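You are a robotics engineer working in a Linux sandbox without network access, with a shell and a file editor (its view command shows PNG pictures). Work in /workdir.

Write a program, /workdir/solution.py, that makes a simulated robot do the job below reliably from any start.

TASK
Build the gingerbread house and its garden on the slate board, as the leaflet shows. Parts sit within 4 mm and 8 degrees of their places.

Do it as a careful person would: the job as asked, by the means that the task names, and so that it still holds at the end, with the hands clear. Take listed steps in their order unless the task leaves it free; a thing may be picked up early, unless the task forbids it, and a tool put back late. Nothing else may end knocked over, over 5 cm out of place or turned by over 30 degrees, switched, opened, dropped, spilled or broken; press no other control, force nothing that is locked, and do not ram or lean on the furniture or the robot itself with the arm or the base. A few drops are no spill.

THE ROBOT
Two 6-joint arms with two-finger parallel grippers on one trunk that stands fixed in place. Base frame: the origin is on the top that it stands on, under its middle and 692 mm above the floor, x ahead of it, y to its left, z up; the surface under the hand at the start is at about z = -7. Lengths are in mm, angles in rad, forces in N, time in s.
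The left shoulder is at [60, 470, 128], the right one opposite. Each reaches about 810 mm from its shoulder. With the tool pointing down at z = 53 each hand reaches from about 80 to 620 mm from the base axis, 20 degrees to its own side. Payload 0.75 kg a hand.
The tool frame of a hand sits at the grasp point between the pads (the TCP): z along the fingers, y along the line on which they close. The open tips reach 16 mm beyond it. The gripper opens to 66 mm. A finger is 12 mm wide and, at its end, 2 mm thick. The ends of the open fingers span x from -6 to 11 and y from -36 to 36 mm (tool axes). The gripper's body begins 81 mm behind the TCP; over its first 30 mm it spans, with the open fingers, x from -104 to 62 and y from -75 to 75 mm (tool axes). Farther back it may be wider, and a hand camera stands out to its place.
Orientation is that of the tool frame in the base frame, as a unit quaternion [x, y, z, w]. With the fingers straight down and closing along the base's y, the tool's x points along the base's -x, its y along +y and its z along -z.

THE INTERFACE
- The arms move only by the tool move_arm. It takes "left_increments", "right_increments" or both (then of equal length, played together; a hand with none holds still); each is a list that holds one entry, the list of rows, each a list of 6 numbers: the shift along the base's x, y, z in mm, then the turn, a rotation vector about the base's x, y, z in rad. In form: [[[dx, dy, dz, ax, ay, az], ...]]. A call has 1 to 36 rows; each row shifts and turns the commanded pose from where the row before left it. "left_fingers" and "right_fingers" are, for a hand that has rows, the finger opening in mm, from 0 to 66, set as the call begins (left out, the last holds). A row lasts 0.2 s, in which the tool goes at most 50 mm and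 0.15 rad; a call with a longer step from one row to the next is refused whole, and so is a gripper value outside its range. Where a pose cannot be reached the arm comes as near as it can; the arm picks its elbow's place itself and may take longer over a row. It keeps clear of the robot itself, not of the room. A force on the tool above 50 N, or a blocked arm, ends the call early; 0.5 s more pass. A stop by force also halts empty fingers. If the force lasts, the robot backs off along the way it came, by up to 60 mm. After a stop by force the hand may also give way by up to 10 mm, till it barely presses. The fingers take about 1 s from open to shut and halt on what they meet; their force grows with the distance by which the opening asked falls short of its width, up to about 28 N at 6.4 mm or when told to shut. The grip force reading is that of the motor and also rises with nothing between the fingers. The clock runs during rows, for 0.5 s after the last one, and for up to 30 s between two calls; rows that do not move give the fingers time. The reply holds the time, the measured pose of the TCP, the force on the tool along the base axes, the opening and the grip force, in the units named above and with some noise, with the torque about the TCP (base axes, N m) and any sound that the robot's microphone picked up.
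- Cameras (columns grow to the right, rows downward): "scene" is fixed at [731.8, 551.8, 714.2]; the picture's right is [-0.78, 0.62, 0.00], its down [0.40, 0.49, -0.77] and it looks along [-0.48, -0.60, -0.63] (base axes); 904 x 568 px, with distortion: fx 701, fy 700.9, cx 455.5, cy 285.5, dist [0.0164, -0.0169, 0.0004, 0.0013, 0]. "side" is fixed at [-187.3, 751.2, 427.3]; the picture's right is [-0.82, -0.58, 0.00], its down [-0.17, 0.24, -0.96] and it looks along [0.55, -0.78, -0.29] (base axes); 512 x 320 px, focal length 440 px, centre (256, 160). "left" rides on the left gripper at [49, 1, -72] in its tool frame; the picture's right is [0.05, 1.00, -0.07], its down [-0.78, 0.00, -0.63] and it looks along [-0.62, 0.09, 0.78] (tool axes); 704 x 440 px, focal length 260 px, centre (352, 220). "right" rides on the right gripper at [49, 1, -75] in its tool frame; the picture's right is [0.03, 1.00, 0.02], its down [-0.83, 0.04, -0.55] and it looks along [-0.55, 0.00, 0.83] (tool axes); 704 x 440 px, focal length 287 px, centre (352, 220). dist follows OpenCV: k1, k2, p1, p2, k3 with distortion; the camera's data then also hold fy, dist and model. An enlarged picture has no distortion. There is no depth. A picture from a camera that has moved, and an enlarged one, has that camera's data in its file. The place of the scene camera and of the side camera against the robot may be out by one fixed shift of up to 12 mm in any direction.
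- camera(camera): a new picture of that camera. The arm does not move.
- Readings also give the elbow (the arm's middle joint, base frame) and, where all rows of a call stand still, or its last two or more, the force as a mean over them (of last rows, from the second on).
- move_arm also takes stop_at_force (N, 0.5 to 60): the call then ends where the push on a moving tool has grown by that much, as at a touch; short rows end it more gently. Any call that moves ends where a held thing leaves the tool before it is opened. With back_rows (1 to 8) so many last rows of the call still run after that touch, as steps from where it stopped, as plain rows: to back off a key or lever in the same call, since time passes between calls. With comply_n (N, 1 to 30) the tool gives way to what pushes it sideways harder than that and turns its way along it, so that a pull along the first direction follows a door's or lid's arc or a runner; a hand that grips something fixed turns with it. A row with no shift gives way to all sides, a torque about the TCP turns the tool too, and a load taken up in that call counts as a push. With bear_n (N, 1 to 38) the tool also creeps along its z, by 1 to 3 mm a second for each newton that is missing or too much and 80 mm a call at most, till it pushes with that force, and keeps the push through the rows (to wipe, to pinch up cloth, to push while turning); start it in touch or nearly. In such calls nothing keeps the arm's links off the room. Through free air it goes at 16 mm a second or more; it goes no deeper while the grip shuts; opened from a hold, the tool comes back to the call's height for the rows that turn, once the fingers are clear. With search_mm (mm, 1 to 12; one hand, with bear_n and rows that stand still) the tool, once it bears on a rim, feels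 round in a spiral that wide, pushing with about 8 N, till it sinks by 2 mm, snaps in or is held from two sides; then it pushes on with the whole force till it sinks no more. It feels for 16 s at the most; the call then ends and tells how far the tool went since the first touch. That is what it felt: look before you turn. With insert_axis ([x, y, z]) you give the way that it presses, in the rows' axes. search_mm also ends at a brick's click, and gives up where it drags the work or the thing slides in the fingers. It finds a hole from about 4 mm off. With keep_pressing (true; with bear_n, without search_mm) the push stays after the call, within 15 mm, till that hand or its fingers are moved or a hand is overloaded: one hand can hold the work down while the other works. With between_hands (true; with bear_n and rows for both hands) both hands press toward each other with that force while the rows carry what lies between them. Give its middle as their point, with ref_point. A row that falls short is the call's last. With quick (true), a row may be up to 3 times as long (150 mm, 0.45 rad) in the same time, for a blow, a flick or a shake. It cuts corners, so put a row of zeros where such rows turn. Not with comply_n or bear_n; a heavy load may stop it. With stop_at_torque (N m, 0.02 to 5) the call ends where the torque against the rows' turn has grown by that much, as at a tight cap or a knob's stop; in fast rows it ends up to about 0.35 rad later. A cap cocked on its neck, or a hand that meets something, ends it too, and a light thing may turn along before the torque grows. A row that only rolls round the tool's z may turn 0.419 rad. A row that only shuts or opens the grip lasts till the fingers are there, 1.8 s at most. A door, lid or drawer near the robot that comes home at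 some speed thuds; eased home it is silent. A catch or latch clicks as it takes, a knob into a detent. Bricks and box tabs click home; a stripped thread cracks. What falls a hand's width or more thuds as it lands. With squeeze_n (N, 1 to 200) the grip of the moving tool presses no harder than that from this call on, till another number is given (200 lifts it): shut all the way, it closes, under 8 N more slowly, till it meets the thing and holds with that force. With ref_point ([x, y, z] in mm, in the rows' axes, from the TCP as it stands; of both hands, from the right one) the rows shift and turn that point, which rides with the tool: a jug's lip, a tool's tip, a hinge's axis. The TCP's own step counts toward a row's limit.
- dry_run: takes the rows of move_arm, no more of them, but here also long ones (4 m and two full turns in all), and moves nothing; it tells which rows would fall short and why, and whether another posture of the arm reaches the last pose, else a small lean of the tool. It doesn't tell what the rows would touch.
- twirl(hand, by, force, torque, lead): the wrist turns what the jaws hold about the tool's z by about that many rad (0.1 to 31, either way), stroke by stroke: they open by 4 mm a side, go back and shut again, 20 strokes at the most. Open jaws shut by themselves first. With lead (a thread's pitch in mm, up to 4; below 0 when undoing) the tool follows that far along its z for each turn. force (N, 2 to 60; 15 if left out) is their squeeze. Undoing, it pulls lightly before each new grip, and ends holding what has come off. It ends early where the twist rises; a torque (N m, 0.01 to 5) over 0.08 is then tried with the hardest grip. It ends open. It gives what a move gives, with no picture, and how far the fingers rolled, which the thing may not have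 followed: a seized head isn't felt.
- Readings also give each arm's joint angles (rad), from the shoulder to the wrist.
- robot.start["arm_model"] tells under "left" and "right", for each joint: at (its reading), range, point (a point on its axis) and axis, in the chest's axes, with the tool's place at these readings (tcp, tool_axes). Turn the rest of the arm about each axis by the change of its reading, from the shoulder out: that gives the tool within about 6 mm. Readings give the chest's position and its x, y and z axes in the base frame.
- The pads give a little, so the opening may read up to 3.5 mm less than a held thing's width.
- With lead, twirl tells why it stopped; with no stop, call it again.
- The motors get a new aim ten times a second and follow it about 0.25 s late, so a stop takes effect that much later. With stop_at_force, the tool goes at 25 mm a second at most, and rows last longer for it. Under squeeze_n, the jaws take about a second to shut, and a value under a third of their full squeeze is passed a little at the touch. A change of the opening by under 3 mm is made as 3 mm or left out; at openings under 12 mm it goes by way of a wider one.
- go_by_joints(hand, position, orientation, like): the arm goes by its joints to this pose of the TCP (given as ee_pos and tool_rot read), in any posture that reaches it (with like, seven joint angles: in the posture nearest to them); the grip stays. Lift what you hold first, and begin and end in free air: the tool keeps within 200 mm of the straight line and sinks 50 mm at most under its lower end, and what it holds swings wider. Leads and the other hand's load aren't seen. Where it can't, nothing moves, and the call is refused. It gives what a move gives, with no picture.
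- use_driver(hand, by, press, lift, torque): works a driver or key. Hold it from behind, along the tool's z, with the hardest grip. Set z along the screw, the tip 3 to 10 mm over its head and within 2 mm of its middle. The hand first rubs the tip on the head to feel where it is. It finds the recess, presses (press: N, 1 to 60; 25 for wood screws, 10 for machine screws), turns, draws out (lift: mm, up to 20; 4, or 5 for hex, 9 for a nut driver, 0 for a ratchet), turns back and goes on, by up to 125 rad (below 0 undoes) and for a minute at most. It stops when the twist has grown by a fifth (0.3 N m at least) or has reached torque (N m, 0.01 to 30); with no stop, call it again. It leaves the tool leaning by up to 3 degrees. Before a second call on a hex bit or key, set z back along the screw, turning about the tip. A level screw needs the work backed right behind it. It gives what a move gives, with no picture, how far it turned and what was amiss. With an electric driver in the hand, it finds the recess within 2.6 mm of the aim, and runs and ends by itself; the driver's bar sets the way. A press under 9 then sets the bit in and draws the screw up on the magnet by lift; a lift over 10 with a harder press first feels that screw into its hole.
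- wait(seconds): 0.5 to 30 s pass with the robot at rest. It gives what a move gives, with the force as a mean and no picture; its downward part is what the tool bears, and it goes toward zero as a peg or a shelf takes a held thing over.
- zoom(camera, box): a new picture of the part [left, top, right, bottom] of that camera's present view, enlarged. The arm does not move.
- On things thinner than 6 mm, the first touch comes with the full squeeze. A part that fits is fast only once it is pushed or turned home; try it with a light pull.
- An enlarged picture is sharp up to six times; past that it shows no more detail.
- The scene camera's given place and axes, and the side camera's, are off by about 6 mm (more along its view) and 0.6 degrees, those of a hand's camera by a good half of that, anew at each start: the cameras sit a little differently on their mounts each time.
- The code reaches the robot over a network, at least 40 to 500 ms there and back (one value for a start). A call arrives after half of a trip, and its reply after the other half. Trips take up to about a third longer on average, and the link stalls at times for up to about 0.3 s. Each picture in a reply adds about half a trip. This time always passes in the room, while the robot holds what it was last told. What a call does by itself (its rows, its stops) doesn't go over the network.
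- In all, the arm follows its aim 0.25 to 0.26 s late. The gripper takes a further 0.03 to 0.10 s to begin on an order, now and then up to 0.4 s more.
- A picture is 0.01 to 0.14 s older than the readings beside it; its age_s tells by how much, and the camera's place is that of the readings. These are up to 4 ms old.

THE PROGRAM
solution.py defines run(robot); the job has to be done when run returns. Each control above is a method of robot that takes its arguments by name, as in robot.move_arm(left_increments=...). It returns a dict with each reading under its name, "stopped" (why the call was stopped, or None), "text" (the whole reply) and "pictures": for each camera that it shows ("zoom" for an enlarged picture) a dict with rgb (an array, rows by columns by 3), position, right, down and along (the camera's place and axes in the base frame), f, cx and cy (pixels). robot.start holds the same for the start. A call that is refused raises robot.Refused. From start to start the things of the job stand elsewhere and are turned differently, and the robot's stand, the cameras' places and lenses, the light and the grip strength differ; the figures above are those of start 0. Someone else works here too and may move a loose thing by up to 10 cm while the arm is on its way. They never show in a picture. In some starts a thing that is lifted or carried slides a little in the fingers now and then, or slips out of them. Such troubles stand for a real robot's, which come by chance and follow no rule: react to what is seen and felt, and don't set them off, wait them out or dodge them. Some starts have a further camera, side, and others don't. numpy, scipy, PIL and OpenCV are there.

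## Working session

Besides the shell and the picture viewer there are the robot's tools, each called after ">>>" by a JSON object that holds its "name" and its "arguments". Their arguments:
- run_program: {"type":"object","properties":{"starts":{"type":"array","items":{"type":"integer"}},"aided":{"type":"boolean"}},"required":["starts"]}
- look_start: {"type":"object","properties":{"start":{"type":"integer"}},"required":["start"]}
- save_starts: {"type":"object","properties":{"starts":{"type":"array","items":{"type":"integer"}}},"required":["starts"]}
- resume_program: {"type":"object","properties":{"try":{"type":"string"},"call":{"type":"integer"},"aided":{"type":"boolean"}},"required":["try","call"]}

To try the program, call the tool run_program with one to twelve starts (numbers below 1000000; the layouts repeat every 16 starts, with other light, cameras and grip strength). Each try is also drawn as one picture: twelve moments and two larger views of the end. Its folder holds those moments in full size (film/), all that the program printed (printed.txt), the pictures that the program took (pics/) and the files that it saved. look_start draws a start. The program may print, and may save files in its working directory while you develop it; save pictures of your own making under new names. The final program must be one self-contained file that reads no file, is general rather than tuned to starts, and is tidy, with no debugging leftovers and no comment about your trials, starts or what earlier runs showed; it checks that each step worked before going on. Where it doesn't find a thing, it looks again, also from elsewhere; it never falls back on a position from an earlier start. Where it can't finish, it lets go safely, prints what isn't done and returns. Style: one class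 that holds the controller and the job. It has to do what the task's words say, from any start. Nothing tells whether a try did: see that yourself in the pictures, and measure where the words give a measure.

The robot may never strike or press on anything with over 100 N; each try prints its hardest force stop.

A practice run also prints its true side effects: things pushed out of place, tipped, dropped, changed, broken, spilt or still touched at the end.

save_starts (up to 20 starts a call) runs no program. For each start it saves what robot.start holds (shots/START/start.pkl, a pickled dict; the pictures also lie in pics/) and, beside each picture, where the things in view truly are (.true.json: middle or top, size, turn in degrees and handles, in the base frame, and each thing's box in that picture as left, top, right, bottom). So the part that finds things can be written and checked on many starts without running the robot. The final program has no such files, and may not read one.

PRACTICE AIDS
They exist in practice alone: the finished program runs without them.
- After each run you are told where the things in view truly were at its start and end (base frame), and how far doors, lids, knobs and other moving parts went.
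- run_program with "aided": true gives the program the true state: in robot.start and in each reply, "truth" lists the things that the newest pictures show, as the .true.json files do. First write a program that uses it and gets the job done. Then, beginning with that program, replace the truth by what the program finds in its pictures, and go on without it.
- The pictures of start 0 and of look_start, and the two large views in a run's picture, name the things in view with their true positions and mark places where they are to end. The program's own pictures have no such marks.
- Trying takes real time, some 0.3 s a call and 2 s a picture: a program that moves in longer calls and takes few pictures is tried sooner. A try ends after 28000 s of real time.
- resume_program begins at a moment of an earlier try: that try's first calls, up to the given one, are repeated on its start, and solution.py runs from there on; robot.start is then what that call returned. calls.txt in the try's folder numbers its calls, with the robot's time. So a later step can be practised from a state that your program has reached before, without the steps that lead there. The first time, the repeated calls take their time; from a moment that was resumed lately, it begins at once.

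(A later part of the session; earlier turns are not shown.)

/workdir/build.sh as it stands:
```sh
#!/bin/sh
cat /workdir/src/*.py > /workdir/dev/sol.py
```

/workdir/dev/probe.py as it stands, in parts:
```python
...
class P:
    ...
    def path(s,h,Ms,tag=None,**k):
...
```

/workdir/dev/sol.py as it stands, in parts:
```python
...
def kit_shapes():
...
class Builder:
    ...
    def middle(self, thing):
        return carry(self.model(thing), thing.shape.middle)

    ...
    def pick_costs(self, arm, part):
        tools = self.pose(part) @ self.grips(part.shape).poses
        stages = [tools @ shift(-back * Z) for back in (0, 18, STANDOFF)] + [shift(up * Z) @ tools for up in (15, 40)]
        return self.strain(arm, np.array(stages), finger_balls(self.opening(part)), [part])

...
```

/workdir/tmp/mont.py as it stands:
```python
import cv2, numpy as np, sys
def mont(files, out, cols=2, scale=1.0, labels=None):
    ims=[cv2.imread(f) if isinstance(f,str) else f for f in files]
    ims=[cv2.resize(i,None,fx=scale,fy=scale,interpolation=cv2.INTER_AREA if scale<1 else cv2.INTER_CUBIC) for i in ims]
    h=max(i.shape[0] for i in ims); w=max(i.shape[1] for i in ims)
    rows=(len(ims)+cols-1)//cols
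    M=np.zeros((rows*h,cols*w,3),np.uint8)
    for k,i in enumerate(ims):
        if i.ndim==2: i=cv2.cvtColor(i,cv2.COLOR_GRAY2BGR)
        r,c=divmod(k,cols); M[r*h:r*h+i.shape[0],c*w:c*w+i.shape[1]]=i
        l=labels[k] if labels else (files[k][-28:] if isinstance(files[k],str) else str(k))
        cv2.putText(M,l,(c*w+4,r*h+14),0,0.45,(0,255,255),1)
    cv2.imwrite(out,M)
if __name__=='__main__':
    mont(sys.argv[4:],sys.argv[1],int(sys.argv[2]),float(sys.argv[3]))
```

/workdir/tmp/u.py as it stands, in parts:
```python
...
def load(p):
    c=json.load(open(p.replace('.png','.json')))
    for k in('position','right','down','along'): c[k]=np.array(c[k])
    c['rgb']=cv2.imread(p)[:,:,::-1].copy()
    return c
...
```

```bash
cd /workdir; cat src/70_move.py src/80_plan.py
```

```text
    # ------------------------------------------------------------------------------------------ moving

    def aim(self, arm, q, effort):
        """The command that holds these joint readings with this effort, but for the arm's own lead."""
        return self.as_read(arm, q + np.clip(effort, -joint_slack(q), joint_slack(q)) - SAG * joint_loads(q))

    def rows_for(self, arm, way):
        """The rows that lead through these joint readings, with each joint's friction taken up."""
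        rows, sense = [], np.zeros(6)
        for before, q in zip([arm.q, *way], way):
            sense = np.clip(sense + (q - before) / 0.002, -1, 1)
            aim = self.aim(arm, q, sense * joint_slack(q))
            aim = shift(aim[:3, 3]) @ twist(arm.lead) @ shift(-aim[:3, 3]) @ aim
            row = step_between(arm.command, aim)
            count = int(max(length(row[:3]) / 49, length(row[3:]) / 0.149)) + 1
            rows += [row / count] * count
            arm.command = aim
            arm.lead_doubt += length((q - before) * JOINT_REACH) / 250
        return np.array(rows)

    def play(self, moves, touching=False, **options):
        """Runs the rows of one arm or of both together. Unless it may be touching something, an arm learns
        how far its command has to lead it. Raises RuntimeError if an arm was stopped."""
        count = max(len(rows) for _, rows in moves)
        padded = {arm.name + "_increments": np.pad(rows, ((0, count - len(rows)), (0, 0))) for arm, rows in moves}
        for first in range(0, count, 36):
            reply = self.robot.move_arm(**{key: [rows[first:first + 36].tolist()] for key, rows in padded.items()}, **options)
            for arm in self.arms:
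                self.read(arm, reply)
            halted = reply["stopped"] or "out of reach" in reply["text"]
            for arm, _ in moves:
                self.forget(arm.index[24:], JOINT_NOISE)
                if halted:
                    arm.command, arm.lead_doubt = self.as_read(arm, arm.q), 100.0
                if halted or not touching:
                    arm.lead_doubt /= arm.lead_doubt + 1
                    arm.lead += arm.lead_doubt * (step_between(self.aim(arm, arm.q, arm.effort), arm.command) - arm.lead)
            if halted:
                raise RuntimeError("an arm was stopped: %s" % (reply["stopped"] or "out of reach"))

    def pressure(self, arm):
        """How hard the hand presses down, from the shoulder's torque beyond its friction."""
        return (arm.effort - joint_slack(arm.q))[1] * STIFFNESS[1] * 1000 / length(link_frames(arm.q)[5, :2, 3])

    def set_fingers(self, arm, opening):
        rows = np.pad(self.rows_for(arm, [arm.q]), ((0, 5), (0, 0)))
        self.play([(arm, rows)], True, squeeze_n=SQUEEZE, **{arm.name + "_fingers": opening})

    def paced(self, arm, nodes, pace=42.0):
        """Joint readings along straight lines through the nodes, a row apart, with a soft start and end."""
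        fine = np.concatenate([np.linspace(a, b, 40) for a, b in zip([arm.q, *nodes], nodes)])
        poses = self.as_read(arm, fine)
        steps = step_between(poses[:-1], poses[1:])
        gone = np.r_[0, np.cumsum(np.maximum(length(steps[:, :3]) / pace, length(steps[:, 3:]) / 0.145) + 1e-9)]
        ramp = np.arange(1, int(gone[-1]) + 4) / 3
        marks = np.cumsum(np.minimum(np.minimum(ramp, ramp[::-1]), 1))
        return np.stack([np.interp(marks / marks[-1] * gone[-1], gone, joint) for joint in fine.T], -1)

    def steer(self, arm, tool, touching=False):
        """Moves the tool straight towards this true pose; gives what is left of the way."""
        start = self.tool(arm)
        step = step_between(start, tool)
        count = int(max(length(step[:3]) / 7, length(step[3:]) / 0.08)) + 1
        way = self.joints_for(arm, blend(start, tool, np.arange(count + 1) / count))
        self.play([(arm, self.rows_for(arm, way[1:] + arm.q - way[0]))], touching)
        return step_between(self.tool(arm), tool)

    def settle(self, arm, tool, tolerance, tries=4):
        """Steers the tool until it is within the tolerances along its own x, y and z."""
        for _ in range(tries):
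            left = step_between(self.tool(arm), tool)
            if (np.abs(left[:3] @ tool[:3, :3]) < tolerance).all() and length(left[3:]) < 0.015:
                break
            self.steer(arm, tool)

    # --------------------------------------------------------------------------------------- clearances

    def hand_balls(self, gap, part=None, seat=None):
        """Balls that fill the fingers, and outline the part that they hold at this seat."""
        balls = finger_balls(gap)
        if part is None:
            return balls
        rim = carry(seat, part.shape.rim[:, :3] * self.scale)
        load = np.concatenate([rim, np.broadcast_to(part.shape.rim[:, 3:], rim.shape[:-1] + (1,))], -1)
        return np.concatenate([np.broadcast_to(balls, rim.shape[:-2] + balls.shape), load], -2)

    def body(self, arm, q, hand=None):
        """The centres and radii of balls that fill the arm at these joint readings; its hand is as it is
        now unless other balls are given for it."""
        if hand is None:
            hand = self.hand_balls(arm.gap, arm.held, arm.held and inverse(self.tool(arm)) @ self.pose(arm.held))
        links = self.links(arm, q)
        frames = links[:, LINK_BALLS[:, 0].astype(int)]
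        centres = (frames[..., :3, :3] @ LINK_BALLS[:, 1:4, None])[..., 0] + frames[..., :3, 3]
        radii = np.r_[LINK_BALLS[:, 4] + 3, hand.reshape(-1, *hand.shape[-2:])[0, :, 3]]
        return np.concatenate([centres, carry(links[:, 5], hand[..., :3])], 1), radii

    def clearance(self, arm, q, hand=None, spared=(), alone=False):
        """How far the arm keeps from everything but the spared things, at each of these joint readings.
        Unless it is alone, that includes the other arm and the postures which that arm has claimed."""
        centres, radii = self.body(arm, q, hand)
        cells = ((centres - np.r_[MAP_LOW - ROOM_CELL / 2, self.table]) / ROOM_CELL).astype(int)
        cells = np.clip(cells, 0, np.array(self.room.shape) - 1)
        free = np.minimum(centres[..., 2] - self.table, self.room[cells[..., 0], cells[..., 1], cells[..., 2]])
        own = length(centres[:, FIRST_HAND:, None] - centres[:, None, :FIRST_FOREARM]) - radii[:FIRST_FOREARM]
        free[:, FIRST_HAND:] = np.minimum(free[:, FIRST_HAND:], own.min(-1))
        for thing in self.things:
            if thing.arm is None and not among(thing, spared):
                near = length(centres - self.middle(thing)) - radii < length(thing.shape.high - thing.shape.middle) + 50
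                local = carry(inverse(self.model(thing)), centres[near])
                free[near] = np.minimum(free[near], shape_distance(thing.shape, local) * self.scale)
        if not alone:
            other = self.other(arm)
            stands, widths = self.body(other, np.r_[[other.q], other.claim])
            for stand in stands:
                free = np.minimum(free, (cdist(centres.reshape(-1, 3), stand) - widths).min(1).reshape(free.shape))
        return np.minimum((free - radii)[:, FIRST_MOVING:].min(1), 45)

    def high_postures(self, arm, count):
        """Random joint readings with the hand well above the table."""
        places = self.random.uniform((150, -120, 190), (480, 520, 360), (count, 3)) * (1, arm.side, 1)
        outward = np.arctan2(places[:, 1] - arm.shoulder[1, 3], places[:, 0] - arm.shoulder[0, 3])
        lean, roll = self.random.uniform((0, -2.6), (1.0, 2.6), (count, 2)).T
        q = self.joints_for(arm, shift(places) @ turn(2, outward) @ turn(1, np.pi - lean) @ turn(2, roll))
        return q[joint_room(q) > 0.05]

    def route(self, arm, goal, alone=False):
        """The corners of a clear path to these joint readings, or None."""
        ends = np.array([arm.q, goal])
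        tools = self.links(arm, ends)[:, 5]
        near = [shift(up * Z) @ tools @ shift(-back * Z) for up in (0, 30, 70, 120, 180) for back in (0, 40, 90)][1:]
        near = np.r_[self.joints_for(arm, np.concatenate(near)), ends - (0, 0.2, 0, 0, 0, 0), ends - (0, 0.4, 0, 0, 0, 0)]
        far = self.high_postures(arm, 40)
        far[::2, 5] = ends[:, 5].mean()
        nodes = np.r_[ends, near[joint_room(near) > 0], far[joint_room(far) > 0]]
        free = self.clearance(arm, nodes, alone=alone)
        kept = (free > min(free[:2].min() + 2, BERTH)) | (np.arange(len(nodes)) < 2)
        nodes, free = nodes[kept], free[kept]
        spans = cdist(nodes * JOINT_REACH, nodes * JOINT_REACH)
        costs, checked = spans + 25, set()
        for _ in range(150):
            before = dijkstra(costs, indices=0, return_predecessors=True)[1]
            if before[1] < 0:
                break
            path = [1]
            while path[0]:
                path.insert(0, before[path[0]])
            for a, b in set(zip(path, path[1:])) - checked:
                shares = np.linspace(0, 1, int(spans[a, b] / 12) + 3)
                way = nodes[a] + np.outer(shares, nodes[b] - nodes[a])
                needed = np.minimum(free[a] + 0.06 * spans[a, b] * shares, free[b] + 0.06 * spans[a, b] * shares[::-1])
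                if joint_room(way).min() < min(0, joint_room(ends).min()) or (
                        self.clearance(arm, way, alone=alone) < np.minimum(0.75 * needed - 1, BERTH))[1:-1].any():
                    costs[a, b] = costs[b, a] = np.inf
                    break
                checked.add((a, b))
            else:
                return nodes[path[1:]]
        return None

    def travel(self, arm, goal, **options):
        """Takes the arm to these joint readings; the other arm makes way if it has to."""
        nodes = self.route(arm, goal) if self.clearance(arm, goal[None]) > self.clearance(arm, goal[None], alone=True) - 15 else None
        if nodes is None:
            nodes = self.route(arm, goal, alone=True)
            if nodes is None:
                raise RuntimeError("no clear way for the %s arm" % arm.name)
            self.make_way(self.other(arm), self.paced(arm, nodes)[::-2])
        self.play([(arm, self.rows_for(arm, self.paced(arm, nodes)))], **options)

    def make_way(self, arm, postures):
        """Moves the arm clear of these postures of the other one."""
        other = self.other(arm)
        claim, other.claim = other.claim, np.r_[other.claim, postures]
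        spots = np.r_[[arm.q], self.high_postures(arm, 200)]
        costs = length((spots - arm.q) * JOINT_REACH) - 30 * self.clearance(arm, spots)
        other.claim = claim[:0]
        nodes = next((nodes for nodes in (self.route(arm, spot) for spot in spots[np.argsort(costs)[:4]])
                      if nodes is not None), None)
        other.claim = claim
        if nodes is None:
            raise RuntimeError("the %s arm can't make way" % arm.name)
        if length(nodes[-1] - arm.q):
            self.play([(arm, self.rows_for(arm, self.paced(arm, nodes)))])

    # ---------------------------------------------------------------------------------------- planning

    def grips(self, shape):
        """The ways to hold a part: the tool's poses in its frame, their costs, and which pairs leave room
        for both hands at once. The second half are the first ones turned about the part's upright axis."""
        if not hasattr(shape, "grips"):
            pads, leans = np.insert(shape.holds, 1, 0, axis=1) * self.scale, np.radians(np.arange(-90, 91, 10))
            poses = (shift(pads)[:, None] @ turn(1, np.pi + leans) @ shift(-PAD)).reshape(-1, 4, 4)
            costs = (np.abs(pads[:, :1]) / 70 + 0.5 * leans ** 2).ravel()
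            outline = carry(inverse(poses), shape.edges[:, 0] * self.scale) - PAD
            depth = (-outline[..., 2] * (np.abs(outline[..., 0]) < 9)).max(1)
            fit = (depth < STANDOFF - 16) & (outline[..., 2].min(1) > -62)
            poses = np.r_[poses[fit], turn(2, np.pi) @ poses[fit]]
            hands = carry(poses, rim_balls(np.array(HAND_OUTLINE), 0, 30)[:, :3])
            apart = np.array([polygon_distance(self.hand_outline, carry(back, hands)).min(1) for back in inverse(poses)])
            shape.grips = Record(poses=poses, costs=np.tile(costs[fit], 2), apart=np.minimum(apart, apart.T))
        return shape.grips

    def strain(self, arm, tools, hand, spared=(), least=1.0):
        """The cost of going through tool poses, given by stage and by candidate: infinite where one is out of
        reach or leaves less than the least clearance, and raised where it comes near to that."""
        q = self.joints_for(arm, tools)
        room, costs = joint_room(q).min(0), np.full(tools.shape[1], np.inf)
        fit = (room > 0) & (np.ptp(q, axis=0).max(-1) < 1.5)
        if fit.any():
            hand = hand[fit] if hand.ndim == 3 else hand
            free = np.min([self.clearance(arm, stage[fit], hand, spared, alone=True) for stage in q], 0)
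            costs[fit] = np.where(free > least, 2 * np.exp((least - free) / (3 + least)), np.inf)
        return costs + 1.5 * np.exp(-np.abs(room) / 0.1) + np.exp((0.36 - q[..., 2].min(0)) / 0.2)

    def pick_costs(self, arm, part):
        tools = self.pose(part) @ self.grips(part.shape).poses
        stages = [tools @ shift(-back * Z) for back in (0, 18, STANDOFF)] + [shift(up * Z) @ tools for up in (15, 40)]
        return self.strain(arm, np.array(stages), finger_balls(self.opening(part)), [part])

    def opening(self, part):
        return OPENING + (part.shape.high[1] - THICK / 2) * 2

    def site(self, place):
        return self.pose(self.board) @ self.sized(place.pose)

    def place_costs(self, arm, place, part):
        """For each grip, the cost of setting the part down with it, and where against the place it is let go."""
        grips = self.grips(part.shape).poses
        costs, ends = np.full(len(grips), np.inf), np.tile(np.eye(4), (len(grips), 1, 1))
        for rank, end in enumerate(RELEASES.get(place.kind, [np.eye(4)])):
            tools = self.site(place) @ end @ grips
            top = max(place.gates, default=0) * self.scale + 28 - end[2, 3]
            stages = [tools @ shift(-back * Z) for back in (0, 18, STANDOFF)] + [shift(up * Z) @ tools for up in (top / 2, top)]
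            cost = self.strain(arm, np.array(stages), finger_balls(self.opening(part) - 7), [part]) + 0.25 * rank
            ends[cost < costs], costs = end, np.minimum(cost, costs)
        return costs, ends

    def plan(self, place, part):
        """The cheapest way of the part to its place, as a cost, a chain of (arm, grip) with a handover between
        each two, and the pose against the place at which the part is let go."""
        grips = self.grips(part.shape)
        count = len(grips.poses)
        costs, ends = map(np.array, zip(*(self.place_costs(arm, place, part) for arm in self.arms)))
        turned = np.roll(costs, count // 2, 1)
        ends = np.where((turned < costs)[..., None, None], np.roll(ends, count // 2, 1) @ turn(2, np.pi), ends)
        handover = np.where(grips.apart > 5, 2.2 + 2 * np.exp((5 - grips.apart) / 4), np.inf)
        ahead = [np.minimum(costs, turned) + grips.costs]  # by the count of handovers still to come
        for _ in range(2):
            ahead.append((handover + ahead[-1][::-1, None]).min(-1) + 0.6 * grips.costs)
        total = np.array(ahead) + [self.pick_costs(arm, part) for arm in self.arms]
        left, side, grip = np.unravel_index(total.argmin(), total.shape)
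        chain = [(self.arms[side], grips.poses[grip])]
        for later in ahead[:left][::-1]:
            side = 1 - side
            grip = (handover[grip] + later[side]).argmin()
            chain.append((self.arms[side], grips.poses[grip]))
        return Record(cost=total.min(), place=place, part=part, chain=chain, end=ends[side, grip])

    def meeting(self, giver, grip):
        """The giver's joint readings at which the other hand can take its part with this grip."""
        part, taker = giver.held, self.other(giver)
        held = inverse(self.pose(part)) @ self.tool(giver)
        down, across = unit(held[:3, 2] + grip[:3, 2]), unit(grip[:3, 2] - held[:3, 2]) * giver.side
        middle = shift((held[:3, 3] + grip[:3, 3]) / 2)
        middle[:3, :3] = np.c_[np.cross(down, across), across, -down]
        spots = self.random.uniform((190, -120, 170, -0.5, -1.2, -0.7), (460, 120, 330, 0.5, 0.4, 0.7), (400, 6))
        poses = twist(spots) @ inverse(middle)
        costs = self.strain(giver, np.array([poses @ held, poses @ held @ shift(-STANDOFF * Z)]),
                            self.hand_balls(OPENING, part, inverse(held)), least=12)
        costs += self.strain(taker, np.array([poses @ grip, poses @ grip @ shift(-STANDOFF * Z)]),
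                             finger_balls(OPENING), least=12)
        if not np.isfinite(costs.min()):
            raise RuntimeError("no room to hand the %s over" % part.kind)
        return self.joints_for(giver, poses[(costs + 0.4 * np.abs(spots[:, 4])).argmin()] @ held)

    def viewpoint(self, arm, points, facing, groups, taken=()):
        """The joint readings from which the arm's camera best sees each group of things about these points.
        It should look along the direction facing, or against it, and not as in the pictures already taken."""
        camera, middle = self.cameras[arm.name], points.mean(0)
        nearest = 140 + 0.7 * length(points - middle).max()
        heading, dip, roll, distance = self.random.uniform((-np.pi, 0.2, -np.pi, nearest), (np.pi, 1.4, np.pi, 520), (4000, 4)).T
        rays = shift(middle) @ turn(2, heading) @ turn(1, np.pi / 2 + dip) @ shift(-np.outer(distance, Z))
        q = self.joints_for(arm, rays @ turn(2, roll) @ turn(0, -0.25) @ inverse(camera.mount))
        worth = (2 * np.minimum(np.abs(rays[:, :3, 2] @ facing), 0.7) - distance / 250
                 - length((q - arm.q) * JOINT_REACH) / 900)
        for picture in taken:
            worth -= np.exp(-length(unit(middle - picture.pose[:3, 3]) - rays[:, :3, 2]) / 0.4)
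        best = np.flatnonzero(joint_room(q) > 0.05)
        best = best[np.argsort(-worth[best])[:250]]
        best = best[self.clearance(arm, q[best], finger_balls(66)) > 22][:36:3]
        if not len(best):
            raise RuntimeError("no view for the %s hand" % arm.name)
        other = self.other(arm)
        for i in best:
            view = Record(pose=self.lens_pose(camera, q[i]), f=camera.f * 2, centre=camera.centre * 2, size=camera.size * 2,
                          stands=[(arm, q[i], 66), (other, other.q, other.gap)])
            for group in groups:
                shown = [track.points for track in self.outlines(view, group)] + [np.zeros((0, 3))]
                worth[i] += np.log(8 + (cdist(np.concatenate(shown), points).min(1) < 40).sum())
        return q[best[worth[best].argmax()]]
```

```bash
cd /workdir; cat src/90_job.py; cat dev/dbg.py dev/solution_dev.py dev/off.py dev/planoff.py tmp/ed.py
```

```text
    # ----------------------------------------------------------------------------------------- the job

    def survey(self):
        """Looks over the table with both hands and finds the board, the racks and all parts."""
        pictures = []
        for x, y, z, heading, lean, roll in [(300, 200, 310, 0, 0, 0)] + STATIONS:
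            moves = []
            for arm in self.arms:
                angles = np.radians((heading * arm.side, 180 + lean, roll * arm.side))
                tool = shift((x, y * arm.side, z)) @ turn(2, angles[0]) @ turn(1, angles[1]) @ turn(0, angles[2])
                moves.append((arm, self.rows_for(arm, self.paced(arm, [solve_joints(inverse(arm.shoulder) @ tool)]))))
            self.play(moves)
            pictures += [self.snap(arm.name) for arm in self.arms]
        pictures.append(self.snap("scene"))
        if not self.find_board(pictures):
            raise RuntimeError("the board was not found")
        for rack in self.racks:
            if not self.find_rack(rack, pictures):
                raise RuntimeError("the %s was not found" % rack.kind)
        self.fuse_each(pictures, self.things)
        for rack in self.racks:
            self.read_rack(rack, rack.stock, self.best_views(pictures, rack, 4))
        self.find_candy(pictures)
        self.map_room(pictures)
        for rack in self.racks:
            self.study_rack(rack)

    def outline_points(self, thing):
        return carry(self.model(thing), thing.shape.edges[::max(1, len(thing.shape.edges) // 60), 0])

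    def nearer_arm(self, thing):
        return self.arms[int(self.middle(thing)[1] < 0)]

    def study_rack(self, rack):
        """Takes close views of a rack until it is sure which part stands in which slot."""
        arm, pictures = self.nearer_arm(rack), []
        while len(pictures) < 4:
            things = [rack] + self.riders(rack)
            points = np.concatenate([self.outline_points(thing) for thing in things])
            facing = self.pose(rack)[:3, 1] * 1.4
            self.travel(arm, self.viewpoint(arm, points, facing, [things[1:]], pictures))
            pictures.append(self.snap(arm.name, points))
            self.fuse(pictures[-1:], [rack, self.board])
            if len(pictures) > 1 and self.read_rack(rack, things[1:], pictures) > 60:
                break
        self.fuse_each(pictures, things)

    def look(self, names, points):
        pictures = [picture for picture in (self.snap(name, points) for name in names) if picture]
        self.fuse(pictures, [thing for thing in self.things if cdist(self.outline_points(thing), points).min() < 70])
        return pictures

    def grasp(self, arm, part, grip):
        """Takes hold of the part, where it stands or from the other hand."""
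        def tool_at(back):
            return self.pose(part) @ grip @ shift(-back * Z)

        self.travel(arm, self.viewpoint(arm, self.outline_points(part), self.pose(part)[:3, 1], [[part]]),
                    **{arm.name + "_fingers": 66})
        self.look([arm.name], self.outline_points(part))
        if part.matched < 0.4:
            raise RuntimeError("the %s is not where it was" % part.kind)
        self.set_fingers(arm, self.opening(part))
        self.travel(arm, self.joints_for(arm, tool_at(STANDOFF)))
        self.look([arm.name], self.outline_points(part))
        self.steer(arm, tool_at(STANDOFF - 10))
        self.steer(arm, tool_at(10))
        self.settle(arm, tool_at(0), (2, 0.8, 1.5))
        self.set_fingers(arm, 0)
        if arm.gap < 2:
            raise RuntimeError("the fingers missed the %s" % part.kind)
        giver, pivot = part.arm, carry(inverse(self.pose(part)) @ self.tool(arm), PAD) * (1, 0, 1)
        slip = step_between(np.eye(4), shift(-pivot) @ grip @ inverse(self.tool(arm)) @ self.pose(part) @ shift(pivot))
        pose = self.tool(arm) @ inverse(grip) @ shift(pivot) @ twist(slip * (1, 0, 1, 0, 1, 0)) @ shift(-pivot)
        self.put(part, pose, IN_HAND, arm=arm, pivot=pivot)
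        if giver:
            self.withdraw(giver, part)
        else:
            self.steer(arm, shift(6 * Z) @ self.tool(arm))
            self.steer(arm, shift(36 * Z) @ pose @ inverse(self.pose(part)) @ self.tool(arm))
            for rack in self.racks:
                self.loosen(rack.index, NUDGED * 3 * among(part, rack.stock))

    def withdraw(self, arm, part):
        self.set_fingers(arm, self.opening(part) - 4)
        start = self.tool(arm)
        for back in (8, STANDOFF):
            self.steer(arm, start @ shift(-back * Z))

    def set_down(self, arm, place, end):
        """Guides the held part into its place by sight, and lets go of it there."""
        part, watcher = arm.held, self.other(arm)

        def tool_at(height):
            return shift(height * Z) @ self.site(place) @ end @ inverse(self.pose(part)) @ self.tool(arm)

        def scene():
            points = self.outline_points(part)
            return np.r_[points, carry(self.site(place) @ inverse(self.pose(part)), points)]

        def lower(levels):
            for level in levels:
                for _ in range(2):
                    short = -self.steer(arm, tool_at(level), True)[2]
                    if short + self.pressure(arm) / 2 < 3.2:
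                        break
                else:
                    return False
            return True

        gates = [gate * self.scale - end[2, 3] for gate in place.gates] or [4]
        self.travel(arm, self.joints_for(arm, tool_at(gates[0] + 26)))
        arm.claim = self.joints_for(arm, np.array([tool_at(0), tool_at(gates[0] / 2), tool_at(0) @ shift(-STANDOFF * Z)]))
        self.travel(watcher, self.viewpoint(watcher, scene(), self.site(place)[:3, 1], [[part], [self.board] + self.riders(self.board)]),
                    **{watcher.name + "_fingers": 66})
        arm.claim = arm.claim[:0]
        self.look([watcher.name, arm.name, "scene"], scene())
        self.steer(arm, tool_at(gates[0] + 17))
        self.steer(arm, tool_at(gates[0] + 10))
        for gate, floor in zip(gates, [gate + 10 for gate in gates[1:]] + [2]):
            for _ in range(4):
                self.steer(arm, tool_at(gate + 4), gate < gates[0])
                self.look([watcher.name, arm.name], scene())
                if lower([max(gate - 3, 1), max(gate - 6.5, 0.5)]):
                    break
                self.loosen(part.index, IN_HAND * (0.5, 0, 0.5, 0, 1, 0))
            else:
                raise RuntimeError("the %s did not go in" % part.kind)
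            if not lower(np.arange(floor, gate - 9, 9)[::-1]):
                raise RuntimeError("the %s stuck" % part.kind)
        lower([0])
        self.loosen(part.index, IN_HAND * (0.4, 0, 0.4, 0, 0.5, 0))
        self.look([watcher.name, arm.name], scene())
        self.put(part, self.site(place), IN_PLACE, on=self.board)
        self.withdraw(arm, part)
        self.loosen(self.board.index, NUDGED)
        self.look([watcher.name], scene())
        place.part = part

    def carry_out(self, plan):
        for arm, grip in plan.chain:
            if plan.part.arm:
                self.travel(plan.part.arm, self.meeting(plan.part.arm, grip))
            self.grasp(arm, plan.part, grip)
        self.set_down(plan.part.arm, plan.place, plan.end)

    def next_plan(self):
        waiting = [place for place in self.places if not place.part]
        free = [part for part in self.parts if self.knows(part) and part.on is not self.board]
        return min((self.plan(place, part) for place in waiting for part in free
                    if place.step == waiting[0].step and place.kind == part.kind), key=lambda plan: plan.cost)

    def build(self):
        self.survey()
        while not all(place.part for place in self.places):
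            self.carry_out(self.next_plan())


def run(robot):
    Builder(robot).build()
"""logging wrapper for practice runs"""
import os,sys,time,pickle,traceback,copy; sys.path[:0]=['/workdir/dev','/workdir/tmp']
from off import *
def gs(b,g):
    p=carry(g,PAD)/b.scale; return '%d,%d/%d%s'%(round(p[0]),round(p[2]),round(np.degrees(np.arctan2(-g[0,2],-g[2,2]))),'' if g[1,1]>0 else 'f')
def sd(v): return np.r_[v[:3],np.degrees(v[3:])]
class Spy:
    def __init__(s,r): s.r=r; s.start=r.start; s.Refused=r.Refused; s.n=0; s.last=r.start; s.truth=[]
    def __getattr__(s,k):
        def f(**a):
            s.n+=1; out=getattr(s.r,k)(**a)
            if 't' in out: s.last=out
            if out.get('truth'): s.truth=out['truth']+s.truth[:60]
            return out
        return f
class Dev(Builder):
    def __init__(s,robot):
        s.f=open('log.txt','w'); s.moves=[]; s.t0=time.time(); super().__init__(Spy(robot))
    def say(s,*a): print('%4d %5.0f %4.0f'%(s.robot.n,s.robot.last['t'],time.process_time()),*a,file=s.f,flush=True)
    def __getstate__(s): return {k:v for k,v in s.__dict__.items() if k not in('f','robot','moves')}
    def dump(s,tag,extra=None):
        import gzip; pickle.dump((s,extra),gzip.open('st_%04d_%s.gz'%(s.robot.n,tag),'wb',1))
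    def rows_for(s,arm,way):
        arm.dbg=dict(q0=arm.q,goal=way[-1],effort0=arm.effort,lead=arm.lead.copy()); return super().rows_for(arm,way)
    def play(s,moves,*t,**o):
        try: super().play(moves,*t,**o)
        except RuntimeError: s.say('HALT',s.robot.last['text'][:300].split('\nt:')[0]); raise
        finally:
            who=sys._getframe(1).f_code.co_name
            for a,rows in moves:
                s.moves.append(dict(getattr(a,'dbg',{}),n=s.robot.n,who=who,arm=a.name,q=a.q,cmd=solve_joints(inverse(a.shoulder)@a.command),effort=a.effort,touch=t,rows=len(rows),F=s.robot.last[a.name+'_ft_force'],held=a.held and a.held.kind))
                if who!='steer': s.say(' ',who,a.name,len(rows),'gap',a.gap,*(['q',np.array2string(a.q,precision=2)] if len(rows)>1 else []))
    def steer(s,arm,tool,*a,**k):
        d=step_between(s.tool(arm),tool); r=super().steer(arm,tool,*a,**k)
        s.say('   ',sys._getframe(1).f_code.co_name,arm.name[0],d[:3],'left',sd(r),'P %.1f'%s.pressure(arm)); return r
    def snap(s,*a,**k):
        p=super().snap(*a,**k)
        if p: p.n=s.robot.n
        return p
    def fuse(s,pics,things):
        before={id(t):s.middle(t) for t in things}; tr=super().fuse(pics,things)
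        if s.room is not None:
            s.say('    fuse',[p.camera.name[0] for p in pics],' '.join('%s%s:%d/%.2f/%.1f'%(t.kind[:2],'*' if t.arm else '',t.shown,t.matched,length(s.middle(t)-before[id(t)])) for t in things if t.shown))
            for t in things:
                if t.arm: s.say('      inhand',sd(s.state[t.index]))
            for p in pics: cv2.imwrite('v%04d%s.jpg'%(p.n,p.camera.name[0]),draw(s,p,k=1.5,tracks=[t for t in tr]+s.outlines(p,[t for t in things if t.shown and not any(x.thing is t for x in tr)])),[1,80])
        return tr
    def read_rack(s,rack,parts,pics):
        r=super().read_rack(rack,parts,pics); s.say('read_rack',rack.kind,int(r),[p.kind[:2] for p in sorted(parts,key=lambda p:p.seat[1,3])]); return r
    def carry_out(s,p):
        s.say('PLAN',p.part.kind,'%.1f'%p.cost,[(a.name,gs(s,g)) for a,g in p.chain],sd(step_between(np.eye(4),p.end))); s.dump('plan')
        super().carry_out(p)
        s.say('DONE',p.part.kind,sd(s.state[p.part.index]),'scale %.4f'%s.scale)
def run(robot,cls=Dev):
    b=cls(robot)
    try: b.build()
    except Exception: b.say(traceback.format_exc()); print(traceback.format_exc()[-300:])
    finally:
        pickle.dump(b.moves,open('moves.pkl','wb')); b.dump('end'); print('real %.0f cpu %.0f calls %d placed %d'%(time.time()-b.t0,time.process_time(),b.robot.n,sum(bool(p.part) for p in b.places)))
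def state(run,n):
    import gzip; fs=sorted(glob.glob(f'/workdir/runs/{run}/st_*.gz')); f=[x for x in fs if int(x.split('st_')[-1][:4])<=n][-1]
    b,x=pickle.load(gzip.open(f)); b.__class__=Builder; b.extra=x; return b
def moves(run): return pickle.load(open(f'/workdir/runs/{run}/moves.pkl','rb'))
import sys; sys.path.insert(0,'/workdir/dev')
import dbg
def run(robot): dbg.run(robot)
"""offline replay of the survey probes"""
import os; os.environ['OPENBLAS_NUM_THREADS']='1'
import sys,glob,time,pickle; sys.path[:0]=['/workdir/dev','/workdir/tmp']
from sol import *
import probe,u
from mont import mont
cv2.setNumThreads(1)
np.set_printoptions(precision=1,suppress=True,linewidth=200)
def setup(n):
    run=sorted(glob.glob(f'/workdir/runs/0[01][09]_start{n}'))[-1]; L=probe.loadlog(run)
    st=dict(L[0]['r']); st['pictures']={c:u.load(f'{run}/pics/000_{c}.png') for c in('scene','left','right')}
    b=Builder(Record(start=st)); P={}; truth={}
    for e in L:
        if e['kind']!='pic': continue
        for a in b.arms: b.read(a,e['r'])
        for t in e['truth']: truth[t['name'],tuple(np.round(np.array(t['centre'])/15))]=t
        if e['tag']!='scene': P.setdefault(e['tag'],[]).append(b.develop(b.cameras[e['cam']],u.load(e['file'])))
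    return b,P,list(truth.values())
def err(b,t,truth):
    key={'board':'slate board','wide rack':'wide biscuit','narrow rack':'narrow biscuit'}.get(t.kind,t.kind)
    G=getattr(b,'G',np.eye(4)); m=carry(G,b.middle(t)); c=min([x for x in truth if key in x['name']],key=lambda x:length(x['centre']-m),default=None)
    if c is None: return np.full(4,np.nan)
    p=G@b.pose(t); return np.r_[m-c['centre'],(np.degrees(np.arctan2(p[1,0],p[0,0]))-c['yaw']+90)%180-90]
def draw(b,pic,things=None,k=2,tracks=None):
    im=cv2.resize(pic.rgb[:,:,::-1],None,fx=k,fy=k,interpolation=cv2.INTER_CUBIC).clip(0,255).astype(np.uint8)
    for t in b.outlines(pic,things or b.things) if tracks is None else [t for t in tracks if t.picture is pic]:
        t.points,t.normals=b.edge_points(t.thing,pic.pose[:3,3],t.samples); b.linearise(t); w,f=edge_candidates(pic,t.pixels,t.across,t.cues,3)
        ok=(f*np.exp(-.5*(w/(1.5*np.hypot(.45,.15*t.grain))[:,None])**2)).sum(1)>.12
        for p,o in zip(t.pixels,ok): cv2.circle(im,tuple(np.round((p+.5)*k*16-8).astype(int).tolist()),12,(0,255,0) if o else (255,0,255),-1,cv2.LINE_AA,4)
    return im
def align(b,truth):
    b.G=np.eye(4); ts=[t for t in b.things if 'rack' not in t.kind]
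    for _ in range(2):
        A=np.array([carry(b.G,b.middle(t)) for t in ts]); E=np.array([err(b,t,truth)[:3] for t in ts]); ok=length(E)<20; A=A[ok]; B=A-E[ok]
        R=np.eye(4); R[:3,:3]=Rotation.align_vectors(B-B.mean(0),A-A.mean(0))[0].as_matrix(); b.G=shift(B.mean(0))@R@shift(-A.mean(0))@b.G
def one(n):
    t0=time.time(); b,P,truth=setup(n); S=P['survey']+P['scenefull']
    ok=[b.find_board(S)]+[b.find_rack(r,S) for r in b.racks]; lead=[]
    tb=[t for t in truth if t['name']=='slate board'][0]
    b.fuse_each(S,b.things)
    for p in P['rack']: p.pose=b.lens_pose(p.camera,p.q)
    for r in b.racks:
        V=b.best_views(P['rack'],r,4); b.fuse_each(V,[r,b.board]); lead.append(b.read_rack(r,r.stock,V)); b.fuse_each(V,[r]+r.stock)
    for p in S: p.pose=b.lens_pose(p.camera,p.q)
    ok.append(b.find_candy(S)); b.map_room(S); align(b,truth)
    print(n,np.array(ok,int),f"s {b.scale/((tb['size'][0]+tb['size'][1])/550):.4f}",err(b,b.board,truth),'lead',np.array(lead,int),*[np.abs([err(b,p,truth) for p in r.stock]).max(0) for r in b.racks],'candy',err(b,b.candy,truth) if b.knows(b.candy) else '',f'{time.time()-t0:.0f}s',flush=True)
    return b,P,truth
def job(n):
    b,P,truth=one(n); b.robot=None; pickle.dump((b,{k:[p.pose for p in v] for k,v in P.items()}),open(f'/workdir/tmp/st{n}.pkl','wb'))
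def restore(n):
    _,P,truth=setup(n); b,poses=pickle.load(open(f'/workdir/tmp/st{n}.pkl','rb'))
    for k in P:
        for p,m in zip(P[k],poses[k]): p.pose=m
    return b,P,truth
if __name__=='__main__':
    import multiprocessing as mp
    mp.Pool(2).map(job,[int(a) for a in sys.argv[1:]] or range(96,112),1)
from off import *
def gs(b,g):
    p=carry(g,PAD)/b.scale; return '%d,%d/%d%s'%(round(p[0]),round(p[2]),round(np.degrees(np.arctan2(-g[0,2],-g[2,2]))),'' if g[1,1]>0 else 'f')
def job2(n):
    b,poses=pickle.load(open(f'/workdir/tmp/st{n}.pkl','rb')); t0=time.time(); out=[]
    b.shapes=kit_shapes()
    for t in b.parts: t.shape=b.shapes[t.kind]
    while not all(p.part for p in b.places):
        p=b.next_plan()
        out.append('%s:%s %.1f'%(p.part.kind[:2],''.join(a.name[0] for a,g in p.chain),p.cost)+(' ['+' '.join(gs(b,g) for a,g in p.chain)+']' if V else ''))
        for (a,g),(c,h) in zip(p.chain,p.chain[1:]):
            b.put(p.part,b.tool(a)@inverse(g),IN_HAND,arm=a)
            try: b.meeting(a,h)
            except RuntimeError: out[-1]+='NOMEET'
        b.put(p.part,b.site(p.place),IN_PLACE,on=b.board); p.place.part=p.part
    print(n,'%.0fs'%(time.time()-t0),' | '.join(out),flush=True)
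if __name__=='__main__':
    import multiprocessing as mp
    V=len(sys.argv)>1
    mp.Pool(2).map(job2,[int(a) for a in sys.argv[1:]] or range(96,112),1)
def sub(f,a,b):
    f='/workdir/'+f; s=open(f).read(); assert s.count(a)>=1,(f,a[:80]); open(f,'w').write(s.replace(a,b,1))
def method(f,name,new):
    """replace (or delete) a whole def"""
    import re
    f='/workdir/'+f; s=open(f).read(); m=re.search(r'^( *)def '+name+r'\(',s,re.M); assert m,name
    ind=len(m.group(1)); e=re.compile(r'\n+ {0,%d}[^ \n]'%ind).search(s,m.end()); end=e.start() if e else len(s.rstrip('\n'))
    open(f,'w').write(s[:m.start()]+new.strip('\n')+s[end:] if new else s[:m.start()].rstrip('\n')+s[end:])
```

```bash
cd /workdir; ./build.sh; cd dev; time python planoff.py 2>&1 | cut -c1-260
```

```text
97 7s to:r 0.8 | fe:r 0.8 | fe:r 1.5 | lo:r 0.8 | lo:l 1.9 | up:l 2.5 | up:lr 6.2 | si:l 0.1 | si:l 0.2 | ga:l 0.1 | ga:l 0.2 | ro:l 0.0 | ro:l 1.7 | ca:l inf
96 8s to:r 0.7 | fe:r 1.1 | fe:r 1.1 | lo:l inf | lo:l inf | up:r 1.4 | up:r 1.7 | si:l 0.3 | si:l 1.6 | ga:l 0.2 | ga:l 0.4 | ro:l 0.0 | ro:r 2.8 | ca:r 2.0
98 7s fe:l 1.7 | to:l inf | fe:l inf | lo:l inf | lo:l inf | up:l inf | up:l inf | si:r 0.9 | si:r 1.0 | ga:r 0.0 | ga:r 0.7 | ro:r 0.0 | ro:r 3.6 | ca:l inf
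99 8s to:r 0.7 | fe:r 1.0 | fe:r 1.3 | lo:r 0.3 | lo:l inf | up:r 1.4 | up:l inf | si:l 0.1 | si:l 0.3 | ga:l 0.2 | ga:l 0.1 | ro:l 0.2 | ro:lr 4.5 | ca:l inf
100 7s to:r 0.6 | fe:r 1.2 | fe:l 2.4 | lo:r 0.3 | lo:r 1.1 | up:r 1.3 | up:rl 3.9 | si:l 0.1 | si:l 0.8 | ga:l 0.1 | ga:l 0.0 | ro:l 0.1 | ro:l 2.4 | ca:l inf
101 7s to:r 0.4 | fe:r 1.1 | fe:r 1.1 | lo:r 0.3 | lo:r 1.7 | up:r 1.4 | up:r 1.6 | si:l 0.3 | si:lr 3.1 | ga:l 0.3 | ga:l 0.6 | ro:l 0.2 | ro:r 3.1 | ca:r 2.8
102 8s to:r 0.9 | fe:r 1.1 | fe:r 1.3 | lo:r 0.3 | lo:r 0.5 | up:r 2.5 | up:l 4.4 | si:l 0.3 | si:l 0.9 | ga:l 0.1 | ga:l 0.1 | ro:l 0.1 | ro:r 2.9 | ca:r 3.9
103 8s to:r 0.8 | fe:r 1.1 | fe:r 1.6 | lo:r 0.3 | lo:r 0.4 | up:r 1.4 | up:r 1.6 | si:l 0.3 | si:l 1.0 | ga:l 0.6 | ga:lr 2.8 | ro:l 0.2 | ro:l 2.5 | ca:l inf
104 6s fe:r 1.5 | fe:l 2.2 | to:l 2.4 | lo:l inf | lo:l inf | up:l inf | up:l inf | si:l 0.8 | si:l 1.5 | ga:l 0.4 | ga:l inf | ro:l 2.1 | ro:l 2.8 | ca:l 3.8
105 7s to:r 0.6 | fe:r 1.2 | fe:r 1.4 | lo:r 0.3 | lo:l inf | up:r 1.6 | up:r 1.5 | si:l 0.2 | si:l 0.9 | ga:l 0.3 | ga:l 2.0 | ro:l 0.1 | ro:l 2.1 | ca:r 2.7
106 7s to:l 0.6 | fe:l 0.9 | fe:l 1.1 | lo:l 0.2 | lo:l 0.4 | up:l 2.0 | up:l 2.1 | si:r 0.1 | si:r 0.1 | ga:r 0.1 | ga:r 0.6 | ro:r 0.0 | ro:r 1.6 | ca:l inf
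107 7s to:r 0.7 | fe:r 1.0 | fe:r 1.1 | lo:r 0.3 | lo:l inf | up:r 1.4 | up:l inf | si:l 0.2 | si:l 0.8 | ga:l 0.3 | ga:l 0.5 | ro:l 0.1 | ro:r 2.8 | ca:l inf
108 7s to:l 1.0 | fe:l 1.7 | fe:l 1.8 | lo:l 0.5 | lo:l 0.5 | up:r 2.0 | up:l 2.8 | si:l 0.1 | si:l 0.2 | ga:l 0.1 | ga:l 0.2 | ro:l 0.1 | ro:l 1.5 | ca:r 3.3
109 7s fe:l 2.6 | fe:rl 4.0 | to:rl 4.4 | lo:rl 4.6 | lo:l inf | up:r 2.1 | up:rl 4.6 | si:l 0.2 | si:l 0.3 | ga:l 0.1 | ga:l 0.3 | ro:l 0.1 | ro:l 1.3 | ca:r 2.2
110 7s to:r 0.9 | fe:r 1.3 | fe:l 1.9 | lo:r 0.5 | lo:l 1.1 | up:r 1.4 | up:l 2.8 | si:l 0.2 | si:l 0.3 | ga:l 0.1 | ga:l 0.1 | ro:l 0.1 | ro:l 1.7 | ca:l inf
111 7s to:r 0.9 | fe:r 0.9 | fe:r 1.0 | lo:r 0.3 | lo:r 0.4 | up:r 1.6 | up:r 1.4 | si:l 0.2 | si:l 0.8 | ga:l 0.1 | ga:l 0.1 | ro:l 0.0 | ro:l 1.5 | ca:r 3.9
real	1m0.032s
user	1m53.611s
sys	0m0.539s
```

View /workdir/start0/pics/000_scene.png

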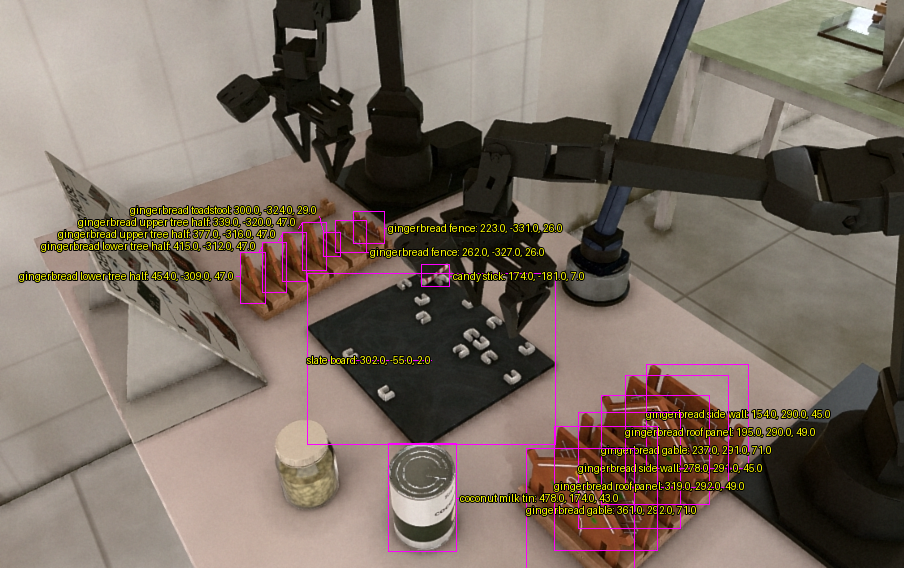

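```bash
cd /workdir; cat tmp/maps.py; cat > tmp/p1.py <<'EOF'
import sys; sys.path.insert(0,'/workdir/dev')
from off import *
def job2(n):
    b,poses=pickle.load(open(f'/workdir/tmp/st{n}.pkl','rb')); out=[]
    b.shapes=kit_shapes()
    for t in b.parts: t.shape=b.shapes[t.kind]
    room=b.room
    for p in b.parts:
        b.room=room; c=min(b.pick_costs(a,p).min() for a in b.arms)
        b.room=room*0+99; d=min(b.pick_costs(a,p).min() for a in b.arms)
        if c>d+.5 or not np.isfinite(d): out.append('%s %s %.1f/%.1f'%(p.kind[:2],b.middle(p).round(),c,d))
    print(n,'table %.1f'%b.table,' | '.join(out),flush=True)
import multiprocessing as mp
mp.Pool(2).map(job2,range(96,112),1)
EOF
python tmp/p1.py; python tmp/maps.py
```

```text
import sys; sys.path.insert(0,'/workdir/dev')
from off import *
ims=[]
for n in range(96,112):
    b,_=pickle.load(open(f'/workdir/tmp/st{n}.pkl','rb')); run=sorted(glob.glob(f'/workdir/runs/0[01][09]_start{n}'))[-1]
    truth={(t['name'],round(t['centre'][0]/15)):t for e in pickle.load(open(run+'/log.pkl','rb')) if e['kind']=='pic' for t in e['truth']}
    im=cv2.applyColorMap((b.skyline/480*255).astype(np.uint8),cv2.COLORMAP_TURBO); im=cv2.resize(im,None,fx=2.8,fy=2.8,interpolation=0)
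    for t in truth.values():
        p=carry(shift(t['centre'])@turn(2,np.radians(t['yaw'])),np.array([(-1,-1,0),(1,-1,0),(1,1,0),(-1,1,0)])*t['size']/2)
        uv=((p[:,:2]-MAP_LOW)/8*2.8+1.4)[:,::-1].astype(np.int32); cv2.polylines(im,[uv],True,(255,255,255))
        if not any(k in t['name'] for k in('ginger','slate','rack','stick')): cv2.putText(im,str(int(t['foot_top_z'][1])),tuple(uv.min(0).tolist()),0,.4,(255,255,255))
    ims.append(im)
mont(ims,'/workdir/tmp/a.png',4,1,[str(n) for n in range(96,112)])
97 table -10.3 lo [ 393. -212.   48.] 0.5/0.0 | up [ 434. -209.   48.] 1.7/0.0 | ca [ 364. -349.  -11.] inf/1.0
96 table -5.7 lo [ 453. -308.   48.] inf/0.1 | lo [ 415. -312.   48.] inf/0.1
98 table -9.1 to [385. 169.  28.] inf/0.2 | fe [347. 161.  24.] inf/0.8 | lo [538. 201.  46.] inf/0.0 | up [500. 193.  46.] inf/0.0 | lo [423. 177.  46.] inf/0.0 | up [462. 185.  46.] inf/0.0 | ca [  58. -284.   -7.] inf/inf
99 table -1.0 lo [ 447. -244.   54.] inf/0.0 | up [ 408. -248.   54.] inf/0.0 | ca [ 277. -419.    1.] inf/inf
100 table -11.2 ca [ 222. -344.  -10.] inf/inf
101 table -5.0 lo [ 469. -315.   49.] 1.6/0.1
103 table -2.8 ca [ 144. -290.   -5.] inf/inf
102 table -6.6 up [ 421. -208.   46.] 1.1/0.0 | ca [ 307. -308.   -0.] inf/1.8
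104 table -7.4 to [ 336. -176.   31.] 0.9/0.1 | lo [ 459. -171.   50.] inf/0.0 | up [ 499. -170.   50.] inf/0.0 | lo [ 418. -173.   50.] inf/0.0 | up [ 377. -175.   50.] inf/0.0
105 table -10.4 lo [ 586. -298.   46.] inf/0.1
106 table -7.8 ca [ 285. -453.   -3.] inf/inf
107 table 0.6 lo [ 388. -336.   55.] inf/0.1 | up [ 426. -345.   56.] inf/0.0 | ca [ 397. -457.   13.] inf/0.2
109 table -7.9 lo [ 559. -198.   48.] inf/0.1 | lo [ 519. -206.   48.] 1.3/0.1
108 table -6.2 
111 table -8.7 
110 table -8.6 ca [ 324. -378.   -8.] inf/inf
```

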